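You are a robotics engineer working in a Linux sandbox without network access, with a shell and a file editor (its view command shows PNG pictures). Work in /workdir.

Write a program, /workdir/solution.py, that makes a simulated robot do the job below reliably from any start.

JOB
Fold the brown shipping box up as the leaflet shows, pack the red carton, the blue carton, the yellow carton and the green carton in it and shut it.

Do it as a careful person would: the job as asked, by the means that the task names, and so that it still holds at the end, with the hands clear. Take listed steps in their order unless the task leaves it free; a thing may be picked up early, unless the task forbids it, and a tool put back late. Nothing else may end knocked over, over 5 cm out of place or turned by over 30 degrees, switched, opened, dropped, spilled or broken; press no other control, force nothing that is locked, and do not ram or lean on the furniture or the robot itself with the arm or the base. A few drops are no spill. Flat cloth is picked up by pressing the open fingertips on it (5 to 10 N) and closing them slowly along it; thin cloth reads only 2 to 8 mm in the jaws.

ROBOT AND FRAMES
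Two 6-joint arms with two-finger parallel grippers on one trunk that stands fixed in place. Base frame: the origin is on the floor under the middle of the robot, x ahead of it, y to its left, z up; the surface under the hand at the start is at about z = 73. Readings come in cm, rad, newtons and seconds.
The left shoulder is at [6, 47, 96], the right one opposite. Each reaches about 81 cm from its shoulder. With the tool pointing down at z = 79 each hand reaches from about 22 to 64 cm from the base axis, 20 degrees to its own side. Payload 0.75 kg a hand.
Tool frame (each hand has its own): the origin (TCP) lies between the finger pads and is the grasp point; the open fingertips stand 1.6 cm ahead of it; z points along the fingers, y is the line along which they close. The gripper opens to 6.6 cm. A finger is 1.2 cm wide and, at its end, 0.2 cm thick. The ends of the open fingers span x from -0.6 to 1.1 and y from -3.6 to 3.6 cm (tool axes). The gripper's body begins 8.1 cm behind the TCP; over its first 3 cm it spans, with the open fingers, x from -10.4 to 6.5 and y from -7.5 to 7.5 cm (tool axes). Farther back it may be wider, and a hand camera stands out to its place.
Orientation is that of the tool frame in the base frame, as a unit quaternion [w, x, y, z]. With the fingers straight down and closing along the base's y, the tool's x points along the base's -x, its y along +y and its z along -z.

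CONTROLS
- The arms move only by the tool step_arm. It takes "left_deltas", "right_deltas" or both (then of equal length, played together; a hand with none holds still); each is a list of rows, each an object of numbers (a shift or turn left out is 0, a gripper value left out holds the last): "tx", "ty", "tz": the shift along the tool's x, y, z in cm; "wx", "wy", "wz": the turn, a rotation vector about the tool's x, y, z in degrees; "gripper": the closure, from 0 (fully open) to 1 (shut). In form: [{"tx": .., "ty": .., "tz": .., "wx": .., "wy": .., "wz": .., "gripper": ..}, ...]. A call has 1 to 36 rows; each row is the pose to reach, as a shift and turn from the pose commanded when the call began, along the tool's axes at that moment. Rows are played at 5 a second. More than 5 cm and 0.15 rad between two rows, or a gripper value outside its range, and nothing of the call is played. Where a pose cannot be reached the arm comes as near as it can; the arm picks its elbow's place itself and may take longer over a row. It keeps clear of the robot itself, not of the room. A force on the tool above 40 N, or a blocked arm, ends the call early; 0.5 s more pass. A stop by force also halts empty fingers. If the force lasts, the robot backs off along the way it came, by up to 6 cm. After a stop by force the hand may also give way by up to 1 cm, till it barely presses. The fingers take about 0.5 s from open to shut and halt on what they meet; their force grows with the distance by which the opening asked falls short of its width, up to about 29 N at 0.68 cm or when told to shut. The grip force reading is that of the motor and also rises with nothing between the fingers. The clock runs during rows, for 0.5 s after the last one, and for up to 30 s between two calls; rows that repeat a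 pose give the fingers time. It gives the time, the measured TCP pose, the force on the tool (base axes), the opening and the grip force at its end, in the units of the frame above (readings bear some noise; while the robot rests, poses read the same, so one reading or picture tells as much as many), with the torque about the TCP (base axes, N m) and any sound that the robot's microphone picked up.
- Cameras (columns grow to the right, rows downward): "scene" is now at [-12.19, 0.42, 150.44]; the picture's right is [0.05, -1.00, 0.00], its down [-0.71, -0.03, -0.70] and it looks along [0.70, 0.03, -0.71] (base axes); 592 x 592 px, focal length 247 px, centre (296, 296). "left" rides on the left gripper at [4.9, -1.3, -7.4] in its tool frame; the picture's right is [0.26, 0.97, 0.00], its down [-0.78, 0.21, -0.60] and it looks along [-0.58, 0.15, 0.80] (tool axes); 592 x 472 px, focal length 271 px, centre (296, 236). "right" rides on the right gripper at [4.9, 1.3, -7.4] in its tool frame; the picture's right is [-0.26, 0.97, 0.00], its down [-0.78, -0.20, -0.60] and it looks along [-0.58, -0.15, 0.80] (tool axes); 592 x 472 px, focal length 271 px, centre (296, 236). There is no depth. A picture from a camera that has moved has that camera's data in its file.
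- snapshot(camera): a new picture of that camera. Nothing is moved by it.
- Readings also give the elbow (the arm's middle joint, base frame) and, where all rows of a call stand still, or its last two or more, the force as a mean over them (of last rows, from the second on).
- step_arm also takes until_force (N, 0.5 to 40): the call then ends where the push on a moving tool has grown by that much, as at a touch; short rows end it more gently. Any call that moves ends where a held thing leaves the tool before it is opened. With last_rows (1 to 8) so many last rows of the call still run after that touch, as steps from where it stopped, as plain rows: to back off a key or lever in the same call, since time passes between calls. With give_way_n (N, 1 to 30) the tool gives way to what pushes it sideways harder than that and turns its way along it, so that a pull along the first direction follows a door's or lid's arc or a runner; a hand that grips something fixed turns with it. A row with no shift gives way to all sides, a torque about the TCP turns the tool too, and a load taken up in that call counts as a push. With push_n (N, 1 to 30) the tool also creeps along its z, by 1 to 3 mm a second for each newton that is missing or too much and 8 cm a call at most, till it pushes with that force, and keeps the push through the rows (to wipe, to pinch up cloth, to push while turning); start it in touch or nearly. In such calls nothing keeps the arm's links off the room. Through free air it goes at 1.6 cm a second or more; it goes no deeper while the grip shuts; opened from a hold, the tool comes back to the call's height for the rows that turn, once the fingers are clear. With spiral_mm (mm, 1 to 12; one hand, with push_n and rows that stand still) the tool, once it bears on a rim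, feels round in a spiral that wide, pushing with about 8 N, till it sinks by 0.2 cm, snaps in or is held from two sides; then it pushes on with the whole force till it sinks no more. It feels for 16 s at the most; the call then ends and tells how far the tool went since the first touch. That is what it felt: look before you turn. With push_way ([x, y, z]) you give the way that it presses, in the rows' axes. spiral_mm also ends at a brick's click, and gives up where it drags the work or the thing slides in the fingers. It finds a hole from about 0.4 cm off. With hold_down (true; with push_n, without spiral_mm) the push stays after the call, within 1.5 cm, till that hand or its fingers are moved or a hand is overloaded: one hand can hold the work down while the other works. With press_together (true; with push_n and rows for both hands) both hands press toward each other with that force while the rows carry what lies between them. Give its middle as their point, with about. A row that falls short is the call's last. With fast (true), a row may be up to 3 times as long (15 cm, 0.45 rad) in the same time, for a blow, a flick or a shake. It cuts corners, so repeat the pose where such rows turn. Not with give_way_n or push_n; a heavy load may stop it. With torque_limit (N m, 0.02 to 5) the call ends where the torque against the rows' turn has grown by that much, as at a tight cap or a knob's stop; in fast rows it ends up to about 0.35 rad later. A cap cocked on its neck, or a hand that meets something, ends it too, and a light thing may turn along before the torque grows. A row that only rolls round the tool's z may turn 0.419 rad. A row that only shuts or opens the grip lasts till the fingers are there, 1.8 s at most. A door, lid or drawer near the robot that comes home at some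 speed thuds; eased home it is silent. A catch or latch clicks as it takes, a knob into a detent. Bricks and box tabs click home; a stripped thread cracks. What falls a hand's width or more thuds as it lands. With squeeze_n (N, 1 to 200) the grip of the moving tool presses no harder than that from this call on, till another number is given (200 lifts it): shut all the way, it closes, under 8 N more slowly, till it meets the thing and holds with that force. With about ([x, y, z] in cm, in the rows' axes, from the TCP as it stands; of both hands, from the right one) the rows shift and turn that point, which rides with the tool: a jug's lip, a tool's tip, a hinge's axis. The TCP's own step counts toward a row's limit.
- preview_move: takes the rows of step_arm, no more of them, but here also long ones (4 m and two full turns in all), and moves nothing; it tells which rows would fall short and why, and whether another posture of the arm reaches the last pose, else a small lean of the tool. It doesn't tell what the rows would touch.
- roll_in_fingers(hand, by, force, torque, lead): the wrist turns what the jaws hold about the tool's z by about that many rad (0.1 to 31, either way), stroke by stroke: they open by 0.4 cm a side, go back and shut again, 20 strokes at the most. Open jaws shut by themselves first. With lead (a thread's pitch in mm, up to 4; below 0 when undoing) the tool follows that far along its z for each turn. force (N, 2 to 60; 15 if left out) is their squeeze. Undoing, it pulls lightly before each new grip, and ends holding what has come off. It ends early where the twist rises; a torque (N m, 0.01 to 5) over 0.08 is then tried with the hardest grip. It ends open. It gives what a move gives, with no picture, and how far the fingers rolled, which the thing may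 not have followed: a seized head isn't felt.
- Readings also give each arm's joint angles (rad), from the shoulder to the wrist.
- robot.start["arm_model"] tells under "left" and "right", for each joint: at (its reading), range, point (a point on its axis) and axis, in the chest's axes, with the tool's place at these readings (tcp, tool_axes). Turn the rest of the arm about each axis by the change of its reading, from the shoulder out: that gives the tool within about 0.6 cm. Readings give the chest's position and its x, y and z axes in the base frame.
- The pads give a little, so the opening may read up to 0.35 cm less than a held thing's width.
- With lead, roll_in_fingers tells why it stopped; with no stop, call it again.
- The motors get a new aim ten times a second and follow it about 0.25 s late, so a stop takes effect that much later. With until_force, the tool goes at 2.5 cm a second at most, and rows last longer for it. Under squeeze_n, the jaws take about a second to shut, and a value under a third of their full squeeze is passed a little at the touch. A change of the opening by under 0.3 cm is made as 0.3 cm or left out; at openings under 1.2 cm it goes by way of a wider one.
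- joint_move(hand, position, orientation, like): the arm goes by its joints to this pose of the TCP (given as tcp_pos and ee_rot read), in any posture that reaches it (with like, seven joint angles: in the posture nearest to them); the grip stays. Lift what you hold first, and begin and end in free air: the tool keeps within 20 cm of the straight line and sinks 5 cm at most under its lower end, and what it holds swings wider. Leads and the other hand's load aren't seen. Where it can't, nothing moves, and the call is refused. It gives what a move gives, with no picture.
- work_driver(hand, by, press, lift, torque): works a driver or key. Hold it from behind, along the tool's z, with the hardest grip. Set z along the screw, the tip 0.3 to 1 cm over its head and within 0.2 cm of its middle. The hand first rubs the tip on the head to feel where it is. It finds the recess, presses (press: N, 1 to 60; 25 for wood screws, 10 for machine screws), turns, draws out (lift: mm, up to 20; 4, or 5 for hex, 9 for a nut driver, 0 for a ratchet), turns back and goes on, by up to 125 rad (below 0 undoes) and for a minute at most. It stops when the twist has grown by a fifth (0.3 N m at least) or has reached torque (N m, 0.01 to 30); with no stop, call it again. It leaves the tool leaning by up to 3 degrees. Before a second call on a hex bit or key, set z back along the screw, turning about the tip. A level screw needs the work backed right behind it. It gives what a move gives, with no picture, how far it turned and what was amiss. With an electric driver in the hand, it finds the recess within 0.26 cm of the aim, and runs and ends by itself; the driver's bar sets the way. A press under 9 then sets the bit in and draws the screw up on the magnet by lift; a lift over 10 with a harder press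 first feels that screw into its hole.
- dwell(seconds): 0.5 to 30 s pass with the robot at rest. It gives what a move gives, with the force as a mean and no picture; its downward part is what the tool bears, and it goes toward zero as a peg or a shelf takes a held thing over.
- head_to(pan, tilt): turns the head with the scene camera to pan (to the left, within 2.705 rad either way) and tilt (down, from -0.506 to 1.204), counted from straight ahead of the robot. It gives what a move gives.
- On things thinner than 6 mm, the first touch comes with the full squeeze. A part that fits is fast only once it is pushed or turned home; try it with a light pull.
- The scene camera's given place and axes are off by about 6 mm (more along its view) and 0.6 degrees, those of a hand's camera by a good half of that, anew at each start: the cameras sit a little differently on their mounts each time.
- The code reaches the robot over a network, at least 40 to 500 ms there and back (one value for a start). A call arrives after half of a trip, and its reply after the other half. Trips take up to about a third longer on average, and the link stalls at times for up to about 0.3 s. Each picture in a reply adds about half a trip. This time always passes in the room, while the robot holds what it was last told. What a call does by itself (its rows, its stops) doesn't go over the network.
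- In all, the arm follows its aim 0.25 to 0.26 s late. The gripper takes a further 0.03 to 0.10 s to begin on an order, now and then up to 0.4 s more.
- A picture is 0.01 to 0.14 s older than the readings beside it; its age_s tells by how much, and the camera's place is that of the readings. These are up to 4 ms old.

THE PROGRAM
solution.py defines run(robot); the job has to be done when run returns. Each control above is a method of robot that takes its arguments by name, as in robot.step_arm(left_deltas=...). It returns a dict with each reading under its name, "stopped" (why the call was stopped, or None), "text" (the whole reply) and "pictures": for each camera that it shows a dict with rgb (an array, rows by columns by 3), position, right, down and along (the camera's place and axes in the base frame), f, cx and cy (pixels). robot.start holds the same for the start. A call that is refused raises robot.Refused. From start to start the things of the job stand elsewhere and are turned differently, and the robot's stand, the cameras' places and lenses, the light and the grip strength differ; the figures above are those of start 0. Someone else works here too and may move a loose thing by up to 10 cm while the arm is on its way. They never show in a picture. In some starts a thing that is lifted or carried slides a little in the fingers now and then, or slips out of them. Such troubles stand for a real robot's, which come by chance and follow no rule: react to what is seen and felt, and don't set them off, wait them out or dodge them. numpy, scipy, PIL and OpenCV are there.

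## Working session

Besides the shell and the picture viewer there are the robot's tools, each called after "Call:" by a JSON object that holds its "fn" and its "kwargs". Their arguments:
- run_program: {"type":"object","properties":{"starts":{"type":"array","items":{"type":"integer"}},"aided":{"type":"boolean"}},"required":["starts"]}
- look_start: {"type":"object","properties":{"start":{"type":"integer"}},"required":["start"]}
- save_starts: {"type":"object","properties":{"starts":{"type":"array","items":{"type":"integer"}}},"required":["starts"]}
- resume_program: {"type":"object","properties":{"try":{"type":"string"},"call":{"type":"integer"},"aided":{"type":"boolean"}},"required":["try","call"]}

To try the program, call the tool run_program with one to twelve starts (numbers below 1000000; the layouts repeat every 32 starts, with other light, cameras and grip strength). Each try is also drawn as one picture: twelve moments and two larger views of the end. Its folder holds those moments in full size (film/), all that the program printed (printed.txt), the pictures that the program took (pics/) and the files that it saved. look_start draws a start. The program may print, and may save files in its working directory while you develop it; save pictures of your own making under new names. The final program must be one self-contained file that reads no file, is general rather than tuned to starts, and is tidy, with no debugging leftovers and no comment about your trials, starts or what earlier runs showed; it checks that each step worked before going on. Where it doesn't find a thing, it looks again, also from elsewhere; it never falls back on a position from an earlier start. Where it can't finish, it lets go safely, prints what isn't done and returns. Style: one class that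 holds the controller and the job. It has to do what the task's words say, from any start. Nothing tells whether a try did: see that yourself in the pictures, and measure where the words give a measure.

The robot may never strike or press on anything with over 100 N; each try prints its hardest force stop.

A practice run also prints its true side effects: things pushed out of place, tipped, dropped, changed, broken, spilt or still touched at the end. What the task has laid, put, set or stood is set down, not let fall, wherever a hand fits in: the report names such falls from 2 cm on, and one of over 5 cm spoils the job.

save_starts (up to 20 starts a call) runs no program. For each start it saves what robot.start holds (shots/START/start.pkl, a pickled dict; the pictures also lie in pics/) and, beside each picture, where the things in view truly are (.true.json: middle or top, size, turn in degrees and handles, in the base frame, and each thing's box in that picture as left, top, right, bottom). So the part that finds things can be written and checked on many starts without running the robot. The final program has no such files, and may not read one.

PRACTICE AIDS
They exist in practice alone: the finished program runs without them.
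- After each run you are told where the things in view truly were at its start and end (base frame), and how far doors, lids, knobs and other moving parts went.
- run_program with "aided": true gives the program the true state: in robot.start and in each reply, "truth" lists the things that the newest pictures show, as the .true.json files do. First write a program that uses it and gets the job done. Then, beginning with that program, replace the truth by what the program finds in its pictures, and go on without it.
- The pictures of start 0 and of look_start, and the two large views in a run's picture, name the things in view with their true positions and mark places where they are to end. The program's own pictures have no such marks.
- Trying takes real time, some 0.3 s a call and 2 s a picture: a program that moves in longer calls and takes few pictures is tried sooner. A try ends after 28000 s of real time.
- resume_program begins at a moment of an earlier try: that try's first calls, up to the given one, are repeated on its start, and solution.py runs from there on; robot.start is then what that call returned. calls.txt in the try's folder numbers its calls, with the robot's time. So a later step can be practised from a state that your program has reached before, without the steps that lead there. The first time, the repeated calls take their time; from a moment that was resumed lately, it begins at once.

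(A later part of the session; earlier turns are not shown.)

```bash
cd /workdir && cat src/5fold.py
```

```text
    # Steps that are checked and repeated

    def until(self, aim, done, step, *creases, tries=4):
        """Repeats a step until its aim is seen to be reached; after trouble, lets go and looks again first."""
        for _ in range(tries):
            if done():
                return
            try:
                step()
            except RuntimeError as trouble:
                print(f"{aim}: {trouble}")
                self.let_go(*HANDS)
                self.observe("scene", span=16)
                self.survey(self.fore, *creases, y=4)
                self.park(self.fore)
        if not done():
            raise RuntimeError(f"{aim} did not succeed")

    def let_go(self, *hands):
        for hand in hands:
            pose = pressed(self.aimed(hand), 0)
            self.holding.pop(hand, None)
            if pose.tip[2] < 7 or pose.gap < 4:
                unloaded, pose = pose, pose._replace(gap=max(4, pose.gap))
                self.go(hand, unloaded, pose, pose, squeeze_n=200)
                ways = [[pose, moved(pose, 6 * unit(Z - share * pose.tool[:, 2]))] for share in (1, 0, 5)]
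                self.go(hand, max(ways, key=lambda way: min(0, self.room(hand, way)))[1])
        for hand in hands:
            self.park(hand)

    # Holding and moving the box

    def hold_down(self, hand, y, gap):
        """Presses the box onto the table with two spaced fingertips."""
        def way(style):
            pose = posed(np.array([0, y, CARD]), -Z, self.own_side(hand), style, gap)
            return [moved(pose, 8 * Z), moved(pose, 0.3 * Z), pose, pressed(pose, 20)]

        if self.holding.get(hand) != y:
            self.let_go(*HANDS)
            self.go(hand, *way(self.approach(hand, way, styles(38, 44, 30, 22, flips=(1,)), 0.12)), step=1.2)
            self.holding[hand] = y

    def grip_wall(self, hand, point, side, leans, further):
        """Takes a standing wall by its faces, in a way that leaves room for what further(grip) then does."""
        def way(style):
            pose = posed(point + 2 * Z, -Z, side, style, 4)
            return [moved(pose, 6 * Z), pose, *further(pose)]

        hover, pose = way(self.approach(hand, way, styles(*leans), 0.14))[:2]
        self.go(hand, hover, pose)
        self.go(hand, pose._replace(gap=0))

    def grip_near_wall(self, y, further):
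        """The jaws come in off centre: a push from outside slides the box, one from inside would unfold the wall."""
        self.grip_wall(self.rear, np.array([HALF_LENGTH - 0.3, y, CARD / 2]), Y, WALL_LEANS, further)

    def hold_front(self, spot):
        """Has the fore hand hold the box down by its rolled front wall, at this spot."""
        if self.holding.get(self.fore) != "front":
            self.let_go(*HANDS)
            self.grip_wall(self.fore, -7.8 * Y, X, (0, 10, -10, 20), lambda grip: [self.carried(grip, spot)])
            self.go(self.fore, pressed(self.aimed(self.fore), 12))
            self.holding[self.fore] = "front"
        if not self.is_at(spot):
            self.slide(self.fore, spot)

    def is_at(self, spot, slack=0.9):
        x, y, yaw = self.state[PLACE] - spot
        return np.hypot(x, y) < slack and abs(yaw) < 3 * slack

    def carried(self, pose, spot):
        return self.to_box(self.to_base(pose, spot))

    def slide(self, hand, spot):
        """Moves the box, which the hand grips, over the table."""
        start = self.aimed(hand)
        goal = self.carried(start, spot)
        self.go(hand, pressed(start, 0), moved(pressed(goal, 0), 0.1 * Z), goal, step=1, swing=0.04)
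        self.state[PLACE] = spot
        self.loosen(PLACE, (0.4, 0.4, 1.5))

    def drag(self, spot):
        """Moves the flat blank with the fingertips of both hands; they slip, so they go farther than it has to."""
        def way(hand, option):
            point, lean = option
            start = posed(np.array([*point, CARD]), -Z, self.own_side(hand), (lean, 1), 1.5)
            end = self.carried(start, self.state[PLACE] + gain * (spot - self.state[PLACE]))
            return [moved(start, 6 * Z), moved(start, 0.5 * Z), start, pressed(start, 15),
                    pressed(end, 15), end, moved(end, 5 * Z)]

        ends = [Pose(y * Y, np.eye(3)) for y in (-9, 20)]
        gain = min(1.35, 12 / max(np.linalg.norm(self.carried(end, spot).tip - end.tip) for end in ends))
        options = {hand: [((x, y), lean) for lean in (12, 28) for y in ys for x in (0, 6, -6)]
                   for hand, ys in ((self.fore, (-9, -15)), (self.rear, (20, 26, 13)))}
        chosen = {hand: self.approach(hand, partial(way, hand), options[hand], 0.1) for hand in options}
        ways = {hand: way(hand, option) for hand, option in chosen.items()}
        self.move({hand: poses[:4] for hand, poses in ways.items()}, step=1.2)
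        self.move({hand: poses[4:] for hand, poses in ways.items()}, step=0.8)
        self.state[PLACE] += gain / 1.35 * (spot - self.state[PLACE])
        self.loosen(PLACE, (2, 2, 6))
        self.let_go(*HANDS)
        self.observe("scene")

    def carry(self, spot):
        self.grip_near_wall(3, lambda grip: [self.carried(grip, spot), moved(self.carried(grip, spot), 6 * Z)])
        self.slide(self.rear, spot)
        self.let_go(self.rear)

    def bring(self, spot, slack=0.9):
        """Moves the box to a spot, by whatever it offers to hold on to."""
        def step():
            self.let_go(*HANDS)
            if self.angle("top") > 45:
                self.hold_front(spot)
                self.let_go(self.fore)
            elif self.angle("near wall") > 65:
                self.carry(spot)
            else:
                self.drag(spot)
            self.survey(self.fore, y=4)

        self.until("moving the box", lambda: self.is_at(spot, slack), step, tries=7)

    # The side walls

    @staticmethod
    def bite_path(length, start, top, most):
        """How the jaws fold a panel while the inner fingertip pins the card.

        Gives that fingertip's distance from the crease, and (panel's angle, jaws' tilt, gap) along the
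        way. The outer pad first sticks to the panel's edge, then lets it slide as the jaws close.
        """
        c, s = cos_sin(start)
        pin, stuck_at = min(5.2, 5.9 - length * c - CARD / 2 * s), length * s - 0.25

        def jaws(angle):
            c, s = cos_sin(angle)
            edge = np.array([length * c + CARD / 2 * s + pin, length * s - CARD / 2 * (c + 1)])
            stuck = bearing(*edge) - np.degrees(np.arcsin(min(1, stuck_at / np.linalg.norm(edge))))
            tilt = min(most, max(stuck, angle - 75))
            ct, st = cos_sin(tilt)
            gap = (edge @ [ct + 0.07 * st, st - 0.07 * ct] if angle - tilt < 86
                   else (CARD / 2 * (1 + c) + pin * s) / (s * ct - c * st))
            return tilt, gap, stuck

        end = start
        while end < top and (jaws(end + 1)[2] < most or end - most > 47):
            end += 1
        return pin, [(angle, *jaws(angle)[:2]) for angle in np.linspace(start, end, 9)]

    def bite(self, hand, name, along, length, top, helper=None):
        """Folds a panel on the table further between the jaws; a helper lifts one that is still flat."""
        panel, start = PANELS[name], 12 if helper else self.angle(name)
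        hinge = np.array([*panel.hinge, 0]) + along * Y

        def inner(option, pin, tilt, gap, *forces, up=0):
            return jaw(hinge, panel.out, self.own_side(hand), (option[0], 1), -pin, CARD + up, tilt, gap, *forces,
                       finger=-1)

        def way(option):
            pin, path = self.bite_path(length, start, top, option[1])
            return [inner(option, pin, path[0][1], min(JAW, path[0][2] + 1.3), up=8),
                    *(inner(option, pin + 0.6 * (tilt > 9), tilt, gap) for _, tilt, gap in path[::4])]

        leans = (30, 35, 24) if helper else (12, 6, 24, 35, 0)
        option = self.approach(hand, way, [(lean, most) for most in (42, 32) for lean in leans],
                               neighbour=helper and helper.pose)
        pin, path = self.bite_path(length, start, top, option[1])
        at, (_, tilt, gap) = partial(inner, option), path[0]
        wide = min(JAW, gap + 1.3)
        self.go(hand, at(pin, tilt, wide, up=length * cos_sin(start)[1] + 1), at(pin, tilt, wide, up=0.6), step=1.2)
        if helper:
            leaving = helper.lift()
            hinge = hinge - 0.3 * panel.out
        self.go(hand, at(pin, tilt, wide, up=0.2), at(pin, tilt, wide, 16), step=0.5)
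        poses = [at(pin, tilt, gap, np.interp(angle, (120, 145), (16, 24)), 4,
                    np.interp(angle, (50, 90, 125, 145), (0.9, 0.3, 0.3, 0.6))) for angle, tilt, gap in path]
        self.go(hand, *poses[:1] * 3, squeeze_n=9)
        if helper:
            self.go(self.other(hand), *leaving, step=1, squeeze_n=9)
        easy, (angle, tilt, gap) = sum(angle < 125 for angle, _, _ in path), path[-1]
        self.go(hand, *(pose for pose in poses[1:easy] for _ in range(2)), swing=0.025, squeeze_n=9)
        self.expect(name, 0.58 * angle - 3)
        self.go(hand, *(pose for pose in poses[easy:] + poses[-1:] for _ in range(3)), poses[-1]._replace(push=-10 * Z),
                swing=0.025, squeeze_n=20)
        self.go(hand, *(at(pin, tilt, min(JAW, gap + more), 8) for more in (0.3, 0.9, 1.8, 3)),
                at(pin, tilt - 5, JAW, 2), at(pin - 0.3, tilt / 2, JAW, up=0.5), at(pin - 0.8, 0, JAW, up=2),
                at(pin - 0.8, 0, JAW, up=7), step=0.6, squeeze_n=200)

    def pinch(self, hand, at, tilt):
        """Lifts the edge of a flat side wall a little, and gives the way to let go of it.

        The inner fingertip pins the box's floor; at the given tilt the outer one just clears the table.
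        """
        def inner(*rest, up=0):
            return at(-pin, CARD + up, *rest, finger=-1)

        pin = JAW - WALL - 0.6
        self.go(hand, inner(tilt + 3, JAW, up=2), inner(tilt + 3, JAW, up=0.3), step=1.2, squeeze_n=200)
        self.go(hand, inner(tilt + 3, JAW, 10), inner(tilt, JAW, 18), inner(tilt, JAW, 18), step=0.5)
        self.go(hand, *[inner(tilt, JAW - 0.6, 18, 4, 0.9)] * 6, squeeze_n=9)
        across = [(WALL * c + CARD / 2 * s + pin, WALL * s - 0.22) for c, s in map(cos_sin, (4, 8, 12.5))]
        self.go(hand, *(inner(bearing(*line), np.hypot(*line), 18, 4, 0.9) for line in across), swing=0.012, squeeze_n=9)
        tilt, gap = bearing(*across[-1]), self.width(hand)
        if self.reading[hand + "_finger_force"] < 3:
            raise RuntimeError("the wall's edge slipped")
        return [inner(tilt, gap + 0.4, 4), inner(tilt, JAW, up=0.5), inner(0, JAW, up=3), inner(0, JAW, up=8)]

    def start_near_wall(self, tilts):
        """The rear hand pinches the flat near wall up far enough for the fore hand to bite it."""
        def at(style, *rest, **more):
            return jaw(np.array([HALF_LENGTH, 5.8, 0]), X, Y, style, *rest, **more)

        def way(style):
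            return [at(style, WALL + 0.6, 8, 2, JAW), at(style, WALL + 0.6, 0, -3, JAW), at(style, WALL - 1, 1, 10, JAW)]

        self.bring(FLAT_SPOT, 1.3)
        self.park(self.fore)
        at = partial(at, self.approach(self.rear, way, styles(30, 35, 40, flips=(1,)), 0.14))
        helper = SimpleNamespace(pose=at(WALL, 0, 0, JAW), lift=partial(self.pinch, self.rear, at, next(tilts)))
        self.bite(self.fore, "near wall", -5.8, WALL, 140, helper)
        self.park(self.rear)

    def start_far_wall(self):
        """The fore hand holds the far wall flat while the rear hand tips the box's floor up."""
        def heaved(grip, angle):
            wrist = swung(grip, grip.tip - 2 * Z, -Y, 0.6 * angle)
            return moved(wrist, swung(moved(grip, -2 * Z), pivot, -Y, angle).tip - grip.tip + 2 * Z)

        def way(style):
            pose = posed(pivot - 2.2 * X + 0.2 * Z, -Z, -Y, style, 0)
            return [moved(pose, 8 * Z), moved(pose, 0.5 * Z), pose, pressed(pose, 18)]

        pivot = np.array([-HALF_LENGTH, -4, 0.1])
        self.bring(WALL_SPOT)
        self.park(self.fore)
        self.grip_near_wall(5, lambda grip: [heaved(grip, 27), heaved(grip, 54)])
        hold = way(self.approach(self.fore, way, styles(25, 15, 35, flips=(1,))))
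        self.go(self.fore, *hold, step=1.2)
        grip = self.aimed(self.rear)
        self.go(self.rear, *(heaved(grip, angle) for angle in (*range(6, 55, 6), 54, 54, 45, 36, 27)), step=0.8)
        self.expect("far wall", 22)
        self.move({self.fore: [hold[2], moved(hold[2], 4 * Z), hold[0]],
                   self.rear: [heaved(grip, angle) for angle in (25, 12, 0)]}, step=1)
        self.let_go(self.rear)

    def ease_wall(self, name):
        """Bends a side wall that leans inward back, as its ears would catch on the floor."""
        hand, out = self.rear if name == "near wall" else self.fore, PANELS[name].out
        hinge, side = HALF_LENGTH * out + CARD / 2 * Z, self.own_side(hand)
        self.grip_wall(hand, hinge - 0.4 * out + 3 * side, side, WALL_LEANS, lambda grip: [])
        self.go(hand, *[swung(self.aimed(hand), hinge - 0.4 * out, np.cross(Z, out), 4)] * 2, swing=0.02)
        self.expect(name, 88)
        self.let_go(hand)

    def raise_side_wall(self, name, spot, start):
        def step():
            if self.angle(name) < 11:
                start()
            else:
                self.bring(spot, 2.5)
                self.park(self.rear)
                if self.angle(name) > 90:
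                    self.ease_wall(name)
                else:
                    self.bite(self.fore, name, -5, WALL, 140 if self.angle(name) < 60 else 154)
            self.survey(self.fore, name, x=PANELS[name].hinge[0] / 3)

        self.until(f"raising the {name}", lambda: 84.5 < self.angle(name) < 91.5, step, name, tries=10)

    # The ears

    def twist_ear(self, name):
        """Takes an ear by its faces from above and turns it well past square, as it springs back."""
        wall, outward = PANELS[PANELS[name].parent].out, PANELS[name].out
        hand = self.fore if "front" in name else self.rear

        def at(style, angle, gap=0, up=0, place=None):
            (c, s), (ca, sa), (cp, sp) = cos_sin(87), cos_sin(angle), cos_sin(angle if place is None else place)
            rising, inward = wall * c + Z * s, Z * c - wall * s
            point = HALF_LENGTH * wall + 7.8 * outward + (0.15 + up) * Z + 2.4 * rising + 4.4 * (outward * cp + inward * sp)
            return posed(point, -rising, outward * ca + inward * sa, style, gap)

        def way(style):
            place = self.angle(name)
            start = max(place, -5)
            return [at(style, start, 4, 5, place), at(style, start, 4, 0, place), at(style, start, 2, 0, place),
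                    *(at(style, angle) for angle in (*np.linspace(start, 154, 12), 154, 154, 138, 122, 106, 90)),
                    at(style, 90, 3), at(style, 90, 3, 5)]

        self.bring(WALL_SPOT if hand == self.fore else EAR_SPOT)
        self.hold_down(self.other(hand), -11.5 * outward[1], 6)
        poses = way(self.approach(hand, way, styles(0, -10, 10)))
        self.go(hand, *poses[:2])
        self.go(hand, *poses[2:4], step=0.6)
        self.expect(name, 86, 2)
        self.go(hand, *poses[4:-6])
        self.wait(5)
        self.go(hand, *poses[-6:-1])
        self.go(hand, poses[-1])
        self.survey(hand, name)

    # The front wall

    def fork_up(self, hand, hinge, length, pivot, rise, sag, top, rest):
        """Swings the free end of the blank up and back with open jaws.

        The other hand, which grips the box, first tips it about a pivot so that the end rises off the table.
        """
        holder, out = self.other(hand), np.sign(hinge[1]) * Y
        tilt = np.degrees(rise / (abs(hinge[1] - pivot) + length))
        lift, lowest = rise - length * cos_sin(tilt)[1], np.degrees(np.arcsin(rise / length))

        def at(style, angle, up=0, away=0):
            (c, s), (ct, st) = cos_sin(angle), cos_sin(max(48, angle))
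            return jaw(hinge, out, X, style, length * c - 2.6 * ct + away, up + length * s - 2.6 * st, -42, 4.6)

        def way(style):
            return [at(style, tilt, lift + 3, 3.5), at(style, tilt, lift - sag, 3.5),
                    *(at(style, angle) for angle in np.linspace(lowest, top, 5))]

        def tipped(share):
            return swung(grip, pivot * Y, np.cross(out, Z), share * tilt)

        at = partial(at, self.approach(hand, way, styles(0, 15, -15)))
        grip, back = pressed(self.aimed(holder), 0), np.linspace(1, 0, 5)
        self.move({holder: [grip, tipped(1)], hand: [at(tilt, lift + 3, 3.5), at(tilt, lift - sag, 3.5)]},
                  step=0.8, swing=0.03)
        self.go(hand, at(tilt, lift - sag), step=0.8)
        self.move({holder: [*map(tipped, back), pressed(grip, 14)],
                   hand: [at(np.degrees(np.arcsin((rise - share * lift) / length)), share * lift) for share in back]},
                  step=0.6)
        self.go(hand, *map(at, (*np.linspace(lowest, top, 14), top)), step=1.3)
        self.wait(2)
        self.go(hand, *map(at, np.linspace(top, rest, 8)), step=1.3)
        self.go(hand, at(rest, 0.5, 1.5), at(rest, 4, 5), step=1.2)

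    def crease_front(self):
        self.bring(FRONT_SPOT)
        self.let_go(*HANDS)
        self.grip_near_wall(3, lambda grip: [swung(grip, 32.2 * Y, -X, 5)])
        self.expect("front", 0, 0.5)
        self.fork_up(self.fore, np.array([3, -HALF_WIDTH, CARD / 2]), 10, 32.2, 4.5, 1.3, 92, 56)
        self.expect("front", 45)
        self.let_go(self.rear)
        self.survey(self.fore, "front", y=-4)

    def roll_front(self):
        """Stands the front wall up with the outer finger and rolls its inner half over the ears with the other."""
        hand, at = self.fore, partial(jaw, np.array([0, -HALF_WIDTH, CARD / 2]), -Y, X)

        def way(style):
            poses = [at(style, 8.5 * c + 0.3, 8.5 * s, -42, 5.9, finger=-1)
                     for c, s in map(cos_sin, np.linspace(max(31, self.angle("front") - 12), 84, 4))]
            for dip, tilt in ((-90, -42), (-60, -42), (-30, -38), (0, -30), (25, -20), (45, -12), (65, -4)):
                (c, s), (ct, st) = cos_sin(dip), cos_sin(min(90, dip + 90))
                x, z = 0.7 * st + 3.1 * c + CARD / 2 * s, 4.8 + 0.7 * ct - 3.1 * s + CARD / 2 * c
                gap = 5.9 if dip < 0 else (x + np.interp(dip, (0, 25, 45), (0.85, 0.45, 0.25))) / cos_sin(tilt)[0]
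                poses.append(at(style, -x, z, tilt, gap, np.interp(dip, (-90, -30, 25), (0, 6, 9)),
                                np.interp(dip, (-30, 25), (4, 0)), finger=-1))
            return [moved(poses[0], -2 * Y + 2 * Z), moved(poses[0], -2 * Y), *poses]

        def clamp(tilt, gap):
            return at(style, 0.15, 1.65, tilt, gap, squeeze=JAW)

        self.bring(FRONT_SPOT, 1.5)
        self.hold_down(self.rear, 3, 2)
        style = self.approach(hand, lambda style: way(style)[:11], styles(0, 15))
        poses = way(style)
        self.go(hand, *poses[:7], step=1)
        self.go(hand, *poses[7:], step=0.4)
        self.go(hand, at(style, 0.15, 1.65, 4, 2.4), step=0.4)
        self.go(hand, clamp(4, 2), clamp(4, 2))
        if self.width(hand) > 1.3:
            self.go(hand, *(clamp(*pair) for pair in ((-2, 1.8), (-8, 1.5), (-14, 1.3), (-7, 1.1))), swing=0.04)
        self.go(hand, clamp(0, 1), clamp(0, 1), swing=0.04)
        for name, angle in (("front", 90), ("top", 85), ("inner", 95)):
            self.expect(name, angle, 1)
        self.let_go(*HANDS)
        self.survey(hand, "front", "inner")

    def press_front(self):
        """Pushes the inner wall's tabs home into their slots."""
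        def way(style):
            pose = posed(np.array([0, -7.9, 5.15]), -Z, -Y, style, 5)
            return [moved(pose, 5 * Z), moved(pose, 0.5 * Z), *[pressed(pose, 26)] * 3, pose, moved(pose, 4 * Z)]

        self.let_go(*HANDS)
        self.go(self.fore, *way(self.approach(self.fore, way, styles(0, 15))), step=0.8)
        self.expect("top", 90, 1)
        self.expect("inner", 90, 1)

    def close_front(self):
        def step():
            if self.angle("front") < 30:
                return self.crease_front()
            self.roll_front()
            if self.angle("front") > 80:
                self.press_front()
                self.survey(self.fore, "front")

        self.until("rolling the front wall", lambda: min(self.angle("front"), self.angle("top")) > 82, step,
                   "front", "inner", tries=6)
```

```bash
cd /workdir && cat src/6lid.py
```

```text
    # The lid's wings and flap

    def by_faces(self, name, along, style, angle, gap=0, aside=0, away=0, **changed):
        """Jaws astride a panel of the lid that stands at an angle, their tips close to its crease."""
        panel = PANELS[name]
        rotation, shift = panel_frames(self.angles(**changed))["lid"]
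        axis, (c, s) = abs(np.cross(panel.out, Z)), cos_sin(angle)
        rising, inward = panel.out * c + Z * s, Z * c - panel.out * s
        point = [*panel.hinge, CARD / 2] + along * axis + (0.4 if gap > 4 else 0.6) * rising - (gap / 2 - aside) * inward
        pose = posed(shift + rotation @ point, -rotation @ rising, rotation @ axis, style, gap)
        return moved(pose, -away * pose.tool[:, 2])

    def slope(self):
        """The angle between the lid and the table."""
        return self.angle("back") + self.angle("lid")

    def survey_lid(self, *creases):
        self.survey(self.rear, "back", "lid", *creases, y=15)

    def lift_lid(self):
        """Creases the back wall, so that the lid stays off the table."""
        self.hold_front(LID_SPOT)
        self.survey_lid()
        self.fork_up(self.rear, np.array([0, HALF_WIDTH, CARD / 2]), 24.05, -8.3, 6, 2, 90, 25)
        self.expect("back", 26)
        self.survey_lid()

    def fold_in_air(self, name):
        """Folds a wing or the flap of the raised lid by its faces."""
        def wing(style):
            at, start = partial(self.by_faces, name, 2.5, style), self.angle(name) + 40
            return [at(start, 4.6, 0.3, 5), at(start, 4.6, 0.3), *map(at, np.linspace(start, 133, 6)), at(133), at(108),
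                    at(85), at(85, 2.5, 1.2), at(85, 2.5, 1.2, 6)]

        def flap(style):
            at, start = partial(self.by_faces, name, 0, style), self.angle(name) + 42
            return [at(start, 4.6, 0.3, 5), at(start, 4.6, 0.3), at(start),
                    *(at(*rest, back=slope, lid=0) for slope, *rest in (
                        (8, 70), (3, 100), *[(2, 141)] * 4, (15, 110), (28, 68), (28, 68, 3, 1.5), (28, 68, 3, 1.5, 6)))]

        if self.slope() < 16:
            self.lift_lid()
        self.hold_front(FOLD_SPOTS[name])
        self.survey_lid()
        way, options = (flap, styles(0, 15, 30, -15)) if name == "flap" else (wing, styles(30, 40, 20))
        poses = way(self.approach(self.rear, way, options))
        self.go(self.rear, *poses[:2])
        self.go(self.rear, poses[2], poses[2], step=0.5)
        self.expect(name, 65)
        self.go(self.rear, *poses[3:-1], step=1.2, swing=0.08)
        self.go(self.rear, poses[-1])
        self.survey_lid(name)

    def overfold_wing(self, name):
        """Bites a wing flat onto the lid, after which it leans inward enough to pass the side wall."""
        self.hold_front(SWEEP_SPOT)
        self.survey_lid()
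        self.bite(self.rear, name, 0, WING, 166)
        self.expect(name, 94, 2)
        self.expect("back", 0, 2)
        self.expect("lid", 0, 2)
        self.survey_lid(name)

    # The cartons

    def carton_grip(self, hold, place, up=0, gap=0):
        """The grip on a carton at (x, y, yaw) in the base frame; hold is (turn from its long side, lean, flip)."""
        side = about(Z, place[2] + hold[0])[:, 0]
        return self.to_box(posed(np.array([*place[:2], TABLE + 0.8 + up]), -Z, side, hold[1:], gap))

    def move_carton(self, name, goal, yaws, holds, floor=0):
        """Carries a carton as low as the card allows to (x, y) in the base frame and sets it down at one of the yaws."""
        (length, width, _), before = CARTONS[name], self.cartons[name]
        hand, card = HANDS[int(before[1] < 0)], self.card_points() - TABLE * Z

        def height(place):
            return card[np.linalg.norm(card[:, :2] - place[:2], axis=1) < length / 2 + 4, 2].max(initial=2.4) + 0.8

        def way(option):
            (hold, yaw), start = option, self.cartons[name]
            end = np.array([*goal, start[2] + (yaw - start[2] + 180) % 360 - 180])
            at, gap = partial(self.carton_grip, hold), JAW if hold[0] else width + 2.2
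            release = width + 0.9 if floor else gap
            return [at(start, 9, gap), at(start, 0, gap), at(start),
                    *(at(place, height(place)) for place in np.linspace(start, end, 3 + int(abs(end - start)[:2].sum() / 4))),
                    at(end, floor), at(end, floor, release), at(end, 9, release)]

        options = [(hold, yaw) for hold in holds for yaw in yaws]
        self.travel(hand, way(self.choose(hand, way, options, 0.15))[0])
        if not self.note_cartons(self.snap(hand), [name], 0.75) or np.linalg.norm((self.cartons[name] - before)[:2]) > 4:
            self.park(hand)
            return self.find_cartons([name])
        poses = way(self.choose(hand, way, options, 0.15))
        self.travel(hand, poses[0])
        self.go(hand, poses[1])
        self.go(hand, poses[2], squeeze_n=16)
        for stretch in (poses[3:4], poses[4:-3], poses[-3:-2]):
            if self.width(hand) > width - 0.6:
                self.go(hand, *stretch, step=1.6)
        if self.width(hand) > width - 0.6:
            self.go(hand, poses[-2], squeeze_n=200)
            self.go(hand, poses[-1])
            if self.note_cartons(self.snap(hand), [name], 0.6):
                return self.park(hand)
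        self.let_go(hand)
        self.find_cartons([name])

    def is_aside(self, place, margin=0):
        """Whether a place is out of the area that the folding needs, and in easy reach."""
        x, y = place[:2]
        return not -38 - margin < self.mirror * y < 31 + margin and np.hypot(x - 6, abs(y) - 47) < 52 - margin

    def free_place(self, name):
        """The nearest bit of bare table out of the way, within reach of the hand on a carton's side."""
        shots, here = [self.snap("scene")], self.cartons[name]
        hand, left = HANDS[int(here[1] < 0)], np.sign(here[1])
        target = self.to_box(Pose(np.array([40, 44 * left, TABLE]), np.eye(3))).tip
        self.take_view(hand, target, target + 36 * Z, (X, -X))
        shots.append(self.snap(hand))
        self.note_cartons(shots[-1], CARTONS)
        ring = np.array([[radius * c, radius * s, 0] for radius in (2, 5, 7) for c, s in map(cos_sin, range(0, 360, 30))])

        def cost(place):
            bare = max(np.mean(self.sample(shot.card, self.view(shot, self.state).project(ring + [*place, TABLE]),
                                           np.zeros((len(ring), 2)), np.zeros(1)) < -0.4) for shot in shots)
            crowd = min(np.linalg.norm(other[:2] - place) for key, other in self.cartons.items() if key != name)
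            return np.linalg.norm(place - here[:2]) + 200 * (1 - bare) + 20 * max(0, 12 - crowd)

        places = [np.array([x, y * left]) for x in range(32, 53, 2) for y in range(34, 56, 2)]
        return min((place for place in places if self.is_aside(place, 3)), key=cost)

    def make_room(self):
        def step():
            length, width, _ = CARTONS[name]
            turns = (0, 90, 18, -18, 72, 108) if length == width else (0, 18, -18, 32, -32) + (90,) * (length < 6)
            holds = [(turn, *style) for turn in turns for style in styles(0, 14, -14, 26, -26, 36, -36, 45, -45)]
            self.move_carton(name, self.free_place(name), self.cartons[name][2] + np.array([0, 50, -50]), holds)

        self.find_cartons(CARTONS)
        for name in sorted(CARTONS, key=lambda name: -abs(self.cartons[name][1])):
            self.until(f"moving the {name} carton aside", lambda: self.is_aside(self.cartons[name]), step)

    def is_packed(self, name):
        """Whether the carton lies in the box, clear of the wings and the flap."""
        (origin, axes), (length, width, _), (x, y, yaw) = self.box_frame(), CARTONS[name], self.cartons[name]
        corners = prism(whole([(length / 2, -width / 2), (length / 2, width / 2)]), 0) @ about(Z, yaw).T
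        return (abs((corners + [x, y, TABLE] - origin) @ axes)[:, :2] < (8.2, 6.2)).all()

    def pack(self):
        def step():
            self.observe("scene")
            self.bring(PACK_SPOT, 2)
            self.let_go(*HANDS)
            (origin, axes), (length, width, _), (x, y) = self.box_frame(), CARTONS[name], SLOTS[name]
            holds = [(turn, *style) for style in styles(0, 12, -12, 24, -24) for turn in (0, 90)[:1 + (length == width)]]
            yaws = bearing(*axes[:2, 0]) + np.arange(0, 360, 90 if length == width else 180)
            self.move_carton(name, (origin + axes @ [x, -self.mirror * y, 0])[:2], yaws, holds, CARD)

        self.bring(PACK_SPOT)
        self.let_go(*HANDS)
        self.find_cartons(CARTONS)
        for name in CARTONS:
            self.until(f"packing the {name} carton", partial(self.is_packed, name), step)

    # Shutting

    def on_lid(self, panel, y, z, **angles):
        rotation, shift = panel_frames(self.angles(**angles))[panel]
        return rotation @ [0, y, z] + shift

    def stand_lid_up(self):
        """Sweeps the lid over the box with a fingertip, which creases it, and lets it spring back upright."""
        def finger(style, back, lid, reach):
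            point = self.on_lid("lid", 12.95 + reach, -0.5, back=back, lid=lid)
            under = np.array([0, -0.52, -2.04]) * (reach == LID)
            return posed(point + under, np.array([0, -0.67, -0.74]), X, style, 0)

        def sweep(style):
            poses = [finger(style, *station) for station in (
                (10, 0, LID), (30, 0, LID), (50, 0, LID), (68, 0, LID), (80, 10, 11), (88, 20, 8), (90, 35, 7),
                (90, 48, 7), (90, 58, 7), (90, 66, 7))]
            return [moved(poses[0], 3 * Y + 6 * Z), moved(poses[0], 3 * Y + Z), *poses]

        def hold(style):
            pose = posed(np.array([0, -7.8 + 0.55, 5.1]), -Z, -Y, style, 5)
            return [moved(pose, 4 * Z - 2 * Y), moved(pose, 0.5 * Z), pose, pressed(pose, 20)]

        self.hold_front(SWEEP_SPOT)
        self.survey_lid()
        style = self.approach(self.rear, sweep, styles(0, 15, -15))
        poses, grip = sweep(style), self.aimed(self.fore)
        self.go(self.fore, pressed(grip, 0), swung(pressed(grip, 3), -8.3 * Y, X, 8), swing=0.03)
        self.go(self.rear, *poses[1:3])
        self.move({self.fore: [pressed(grip, 0), grip], self.rear: poses[3:4]}, swing=0.03)
        self.expect("back", 28, 2)
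        self.let_go(self.fore)
        self.go(self.fore, *hold(self.approach(self.fore, hold, styles(45, 38, 30), 0.15)), step=1)
        self.go(self.rear, *poses[4:], step=1)
        self.expect("back", 50)
        self.expect("lid", 36)
        self.go(self.rear, *poses[-2:5:-1], finger(style, 60, 30, 11), finger(style, 45, 25, 13), step=1.2)
        self.go(self.rear, moved(self.aimed(self.rear), 5 * Y + 2 * Z))
        self.let_go(*HANDS)
        self.gauge_lid()

    def gauge_lid(self):
        """Measures the back wall and the lid from the side."""
        self.loosen(PLACE, (0.6, 0.6, 2))
        self.observe("scene", "back", "lid", "flap")
        self.take_view(self.fore, np.array([0, 5, 6]), np.array([14, -14, 30]), (X - Y, -Y, X))
        if not self.observe(self.fore, "back", "lid", "flap"):
            raise RuntimeError("the lid is not seen")
        self.park(self.fore)

    def tuck_lid(self):
        """The fore hand takes the lid's front corner in its jaws, draws it down and tucks the flap in."""
        def corner(style, back, lid, behind, tilt, gap=JAW, down=0):
            c, s = cos_sin(tilt)
            point = self.on_lid("lid", 28.25 - behind, 0, back=back, lid=lid)
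            return posed(point - (Y * c + Z * s) * gap / 2, Y * s - Z * c, X, style, gap, -down * Z)

        def tucking(style, lid, flap, reach=2.3, off=0.0):
            angles = {"back": 90, "lid": lid, "flap": flap}
            across = self.on_lid("lid", 24.25, 0, **angles) - self.on_lid("flap", 28.25 + reach, -off, **angles)
            pose = corner(style, 90, lid, 4, bearing(*across[1:]), min(JAW, np.linalg.norm(across)))
            return pose._replace(push=max(0, flap - 71) / 12 * Y)

        def way(style):
            back, lid = self.angle("back"), self.angle("lid")
            start = moved(corner(style, back, lid, 2, 0), 1.2 * Y)
            return [moved(start, 5 * Z), start,
                    *(moved(corner(style, *station), -lead * Y) for *station, lead in (
                        (65, 42, 2.3, 0, 0), (78, 50, 2.8, 0, 0.3), (87, 58, 3.4, 3, 0.6), (90, 66, 4, 8, 0.6))),
                    tucking(style, 70, 112), tucking(style, 80, 112)]

        def backstop(style, off=0, up=0, force=0):
            return posed(np.array([0, 8.3 + 0.8 + off, 3.2 + up]), -Z, Y, style, 5, -force * Y)

        self.bring(SHUT_SPOT, 1.5)
        self.let_go(*HANDS)
        style = self.approach(self.fore, way, styles(0, 12))
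        self.go(self.fore, *way(style)[:-2], step=1.2)
        self.expect("back", 86)
        self.expect("lid", 68)
        behind = partial(backstop, self.choose(self.rear, lambda style: [backstop(style, 3, 4), backstop(style)],
                                               styles(45, 55, 25), 0.15))
        self.travel(self.rear, behind(3, 4))
        self.go(self.rear, behind(1), behind(), step=0.8)
        self.go(self.fore, tucking(style, 69, 71, 2.8, 0.3), step=0.6)
        flaps = 85, 100, 112
        self.move({self.fore: [tucking(style, 70, flap) for flap in flaps],
                   self.rear: [behind(force=(flap - 71) / 12) for flap in flaps]}, step=0.3, swing=0.04)
        self.go(self.fore, tucking(style, 75, 112), tucking(style, 80, 112), step=0.4)
        self.move({self.fore: [corner(style, 90, 80, 4, 12, JAW, 3)], self.rear: [behind()]}, step=0.5)
        self.go(self.fore, corner(style, 90, 85, 4, 6, JAW, 5), *[corner(style, 90, 90, 4, 3, JAW, 12)] * 4, step=0.5)
        self.move({self.fore: [corner(style, 90, 90, 4, 3), moved(corner(style, 90, 90, 4, 3), 6 * Z)],
                   self.rear: [behind(3, 4)]}, step=0.8)
        for name in ("back", "lid", "flap"):
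            self.expect(name, 89, 3)
        self.let_go(*HANDS)
        self.wait(3)
        self.gauge_lid()

    # The job

    def fold_side_walls(self):
        self.raise_side_wall("near wall", FLAT_SPOT, partial(self.start_near_wall, cycle((-1.7, -2.3, -1.2))))
        self.raise_side_wall("far wall", WALL_SPOT, self.start_far_wall)

    def fold_ears(self):
        for name in EARS:
            self.until(f"folding the {name}", lambda: self.angle(name) > 70, partial(self.twist_ear, name), name)

    def fold_lid_panels(self):
        for name in FOLD_SPOTS:
            self.until(f"folding the {name}", lambda: self.angle(name) > 45, partial(self.fold_in_air, name),
                       "back", "lid", name)
        for name in ("near wing", "far wing"):
            self.until(f"bending the {name} in", lambda: self.angle(name) > 85, partial(self.overfold_wing, name),
                       "back", "lid", name)

    def shut(self):
        self.until("shutting the lid", lambda: self.slope() > 174,
                   lambda: self.stand_lid_up() if self.slope() < 65 else self.tuck_lid(), "back", "lid", tries=6)

    def stages(self):
        return [("finding the box", self.calibrate), ("making room", self.make_room),
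                ("raising the side walls", self.fold_side_walls), ("folding the ears in", self.fold_ears),
                ("rolling the front wall", self.close_front), ("folding the wings and the flap", self.fold_lid_panels),
                ("packing the cartons", self.pack), ("shutting the lid", self.shut)]

    def work(self):
        stages = self.stages()
        try:
            while stages:
                stages[0][1]()
                stages.pop(0)
            print("The box is folded, packed and shut.")
        except RuntimeError as trouble:
            print(f"Stopped, as {trouble}. Not done: {', '.join(name for name, _ in stages)}.")
        for hand in HANDS:
            try:
                self.let_go(hand)
            except RuntimeError as trouble:
                print(f"The {hand} hand could not be cleared away: {trouble}.")


def run(robot):
    BoxPacker(robot).work()
```

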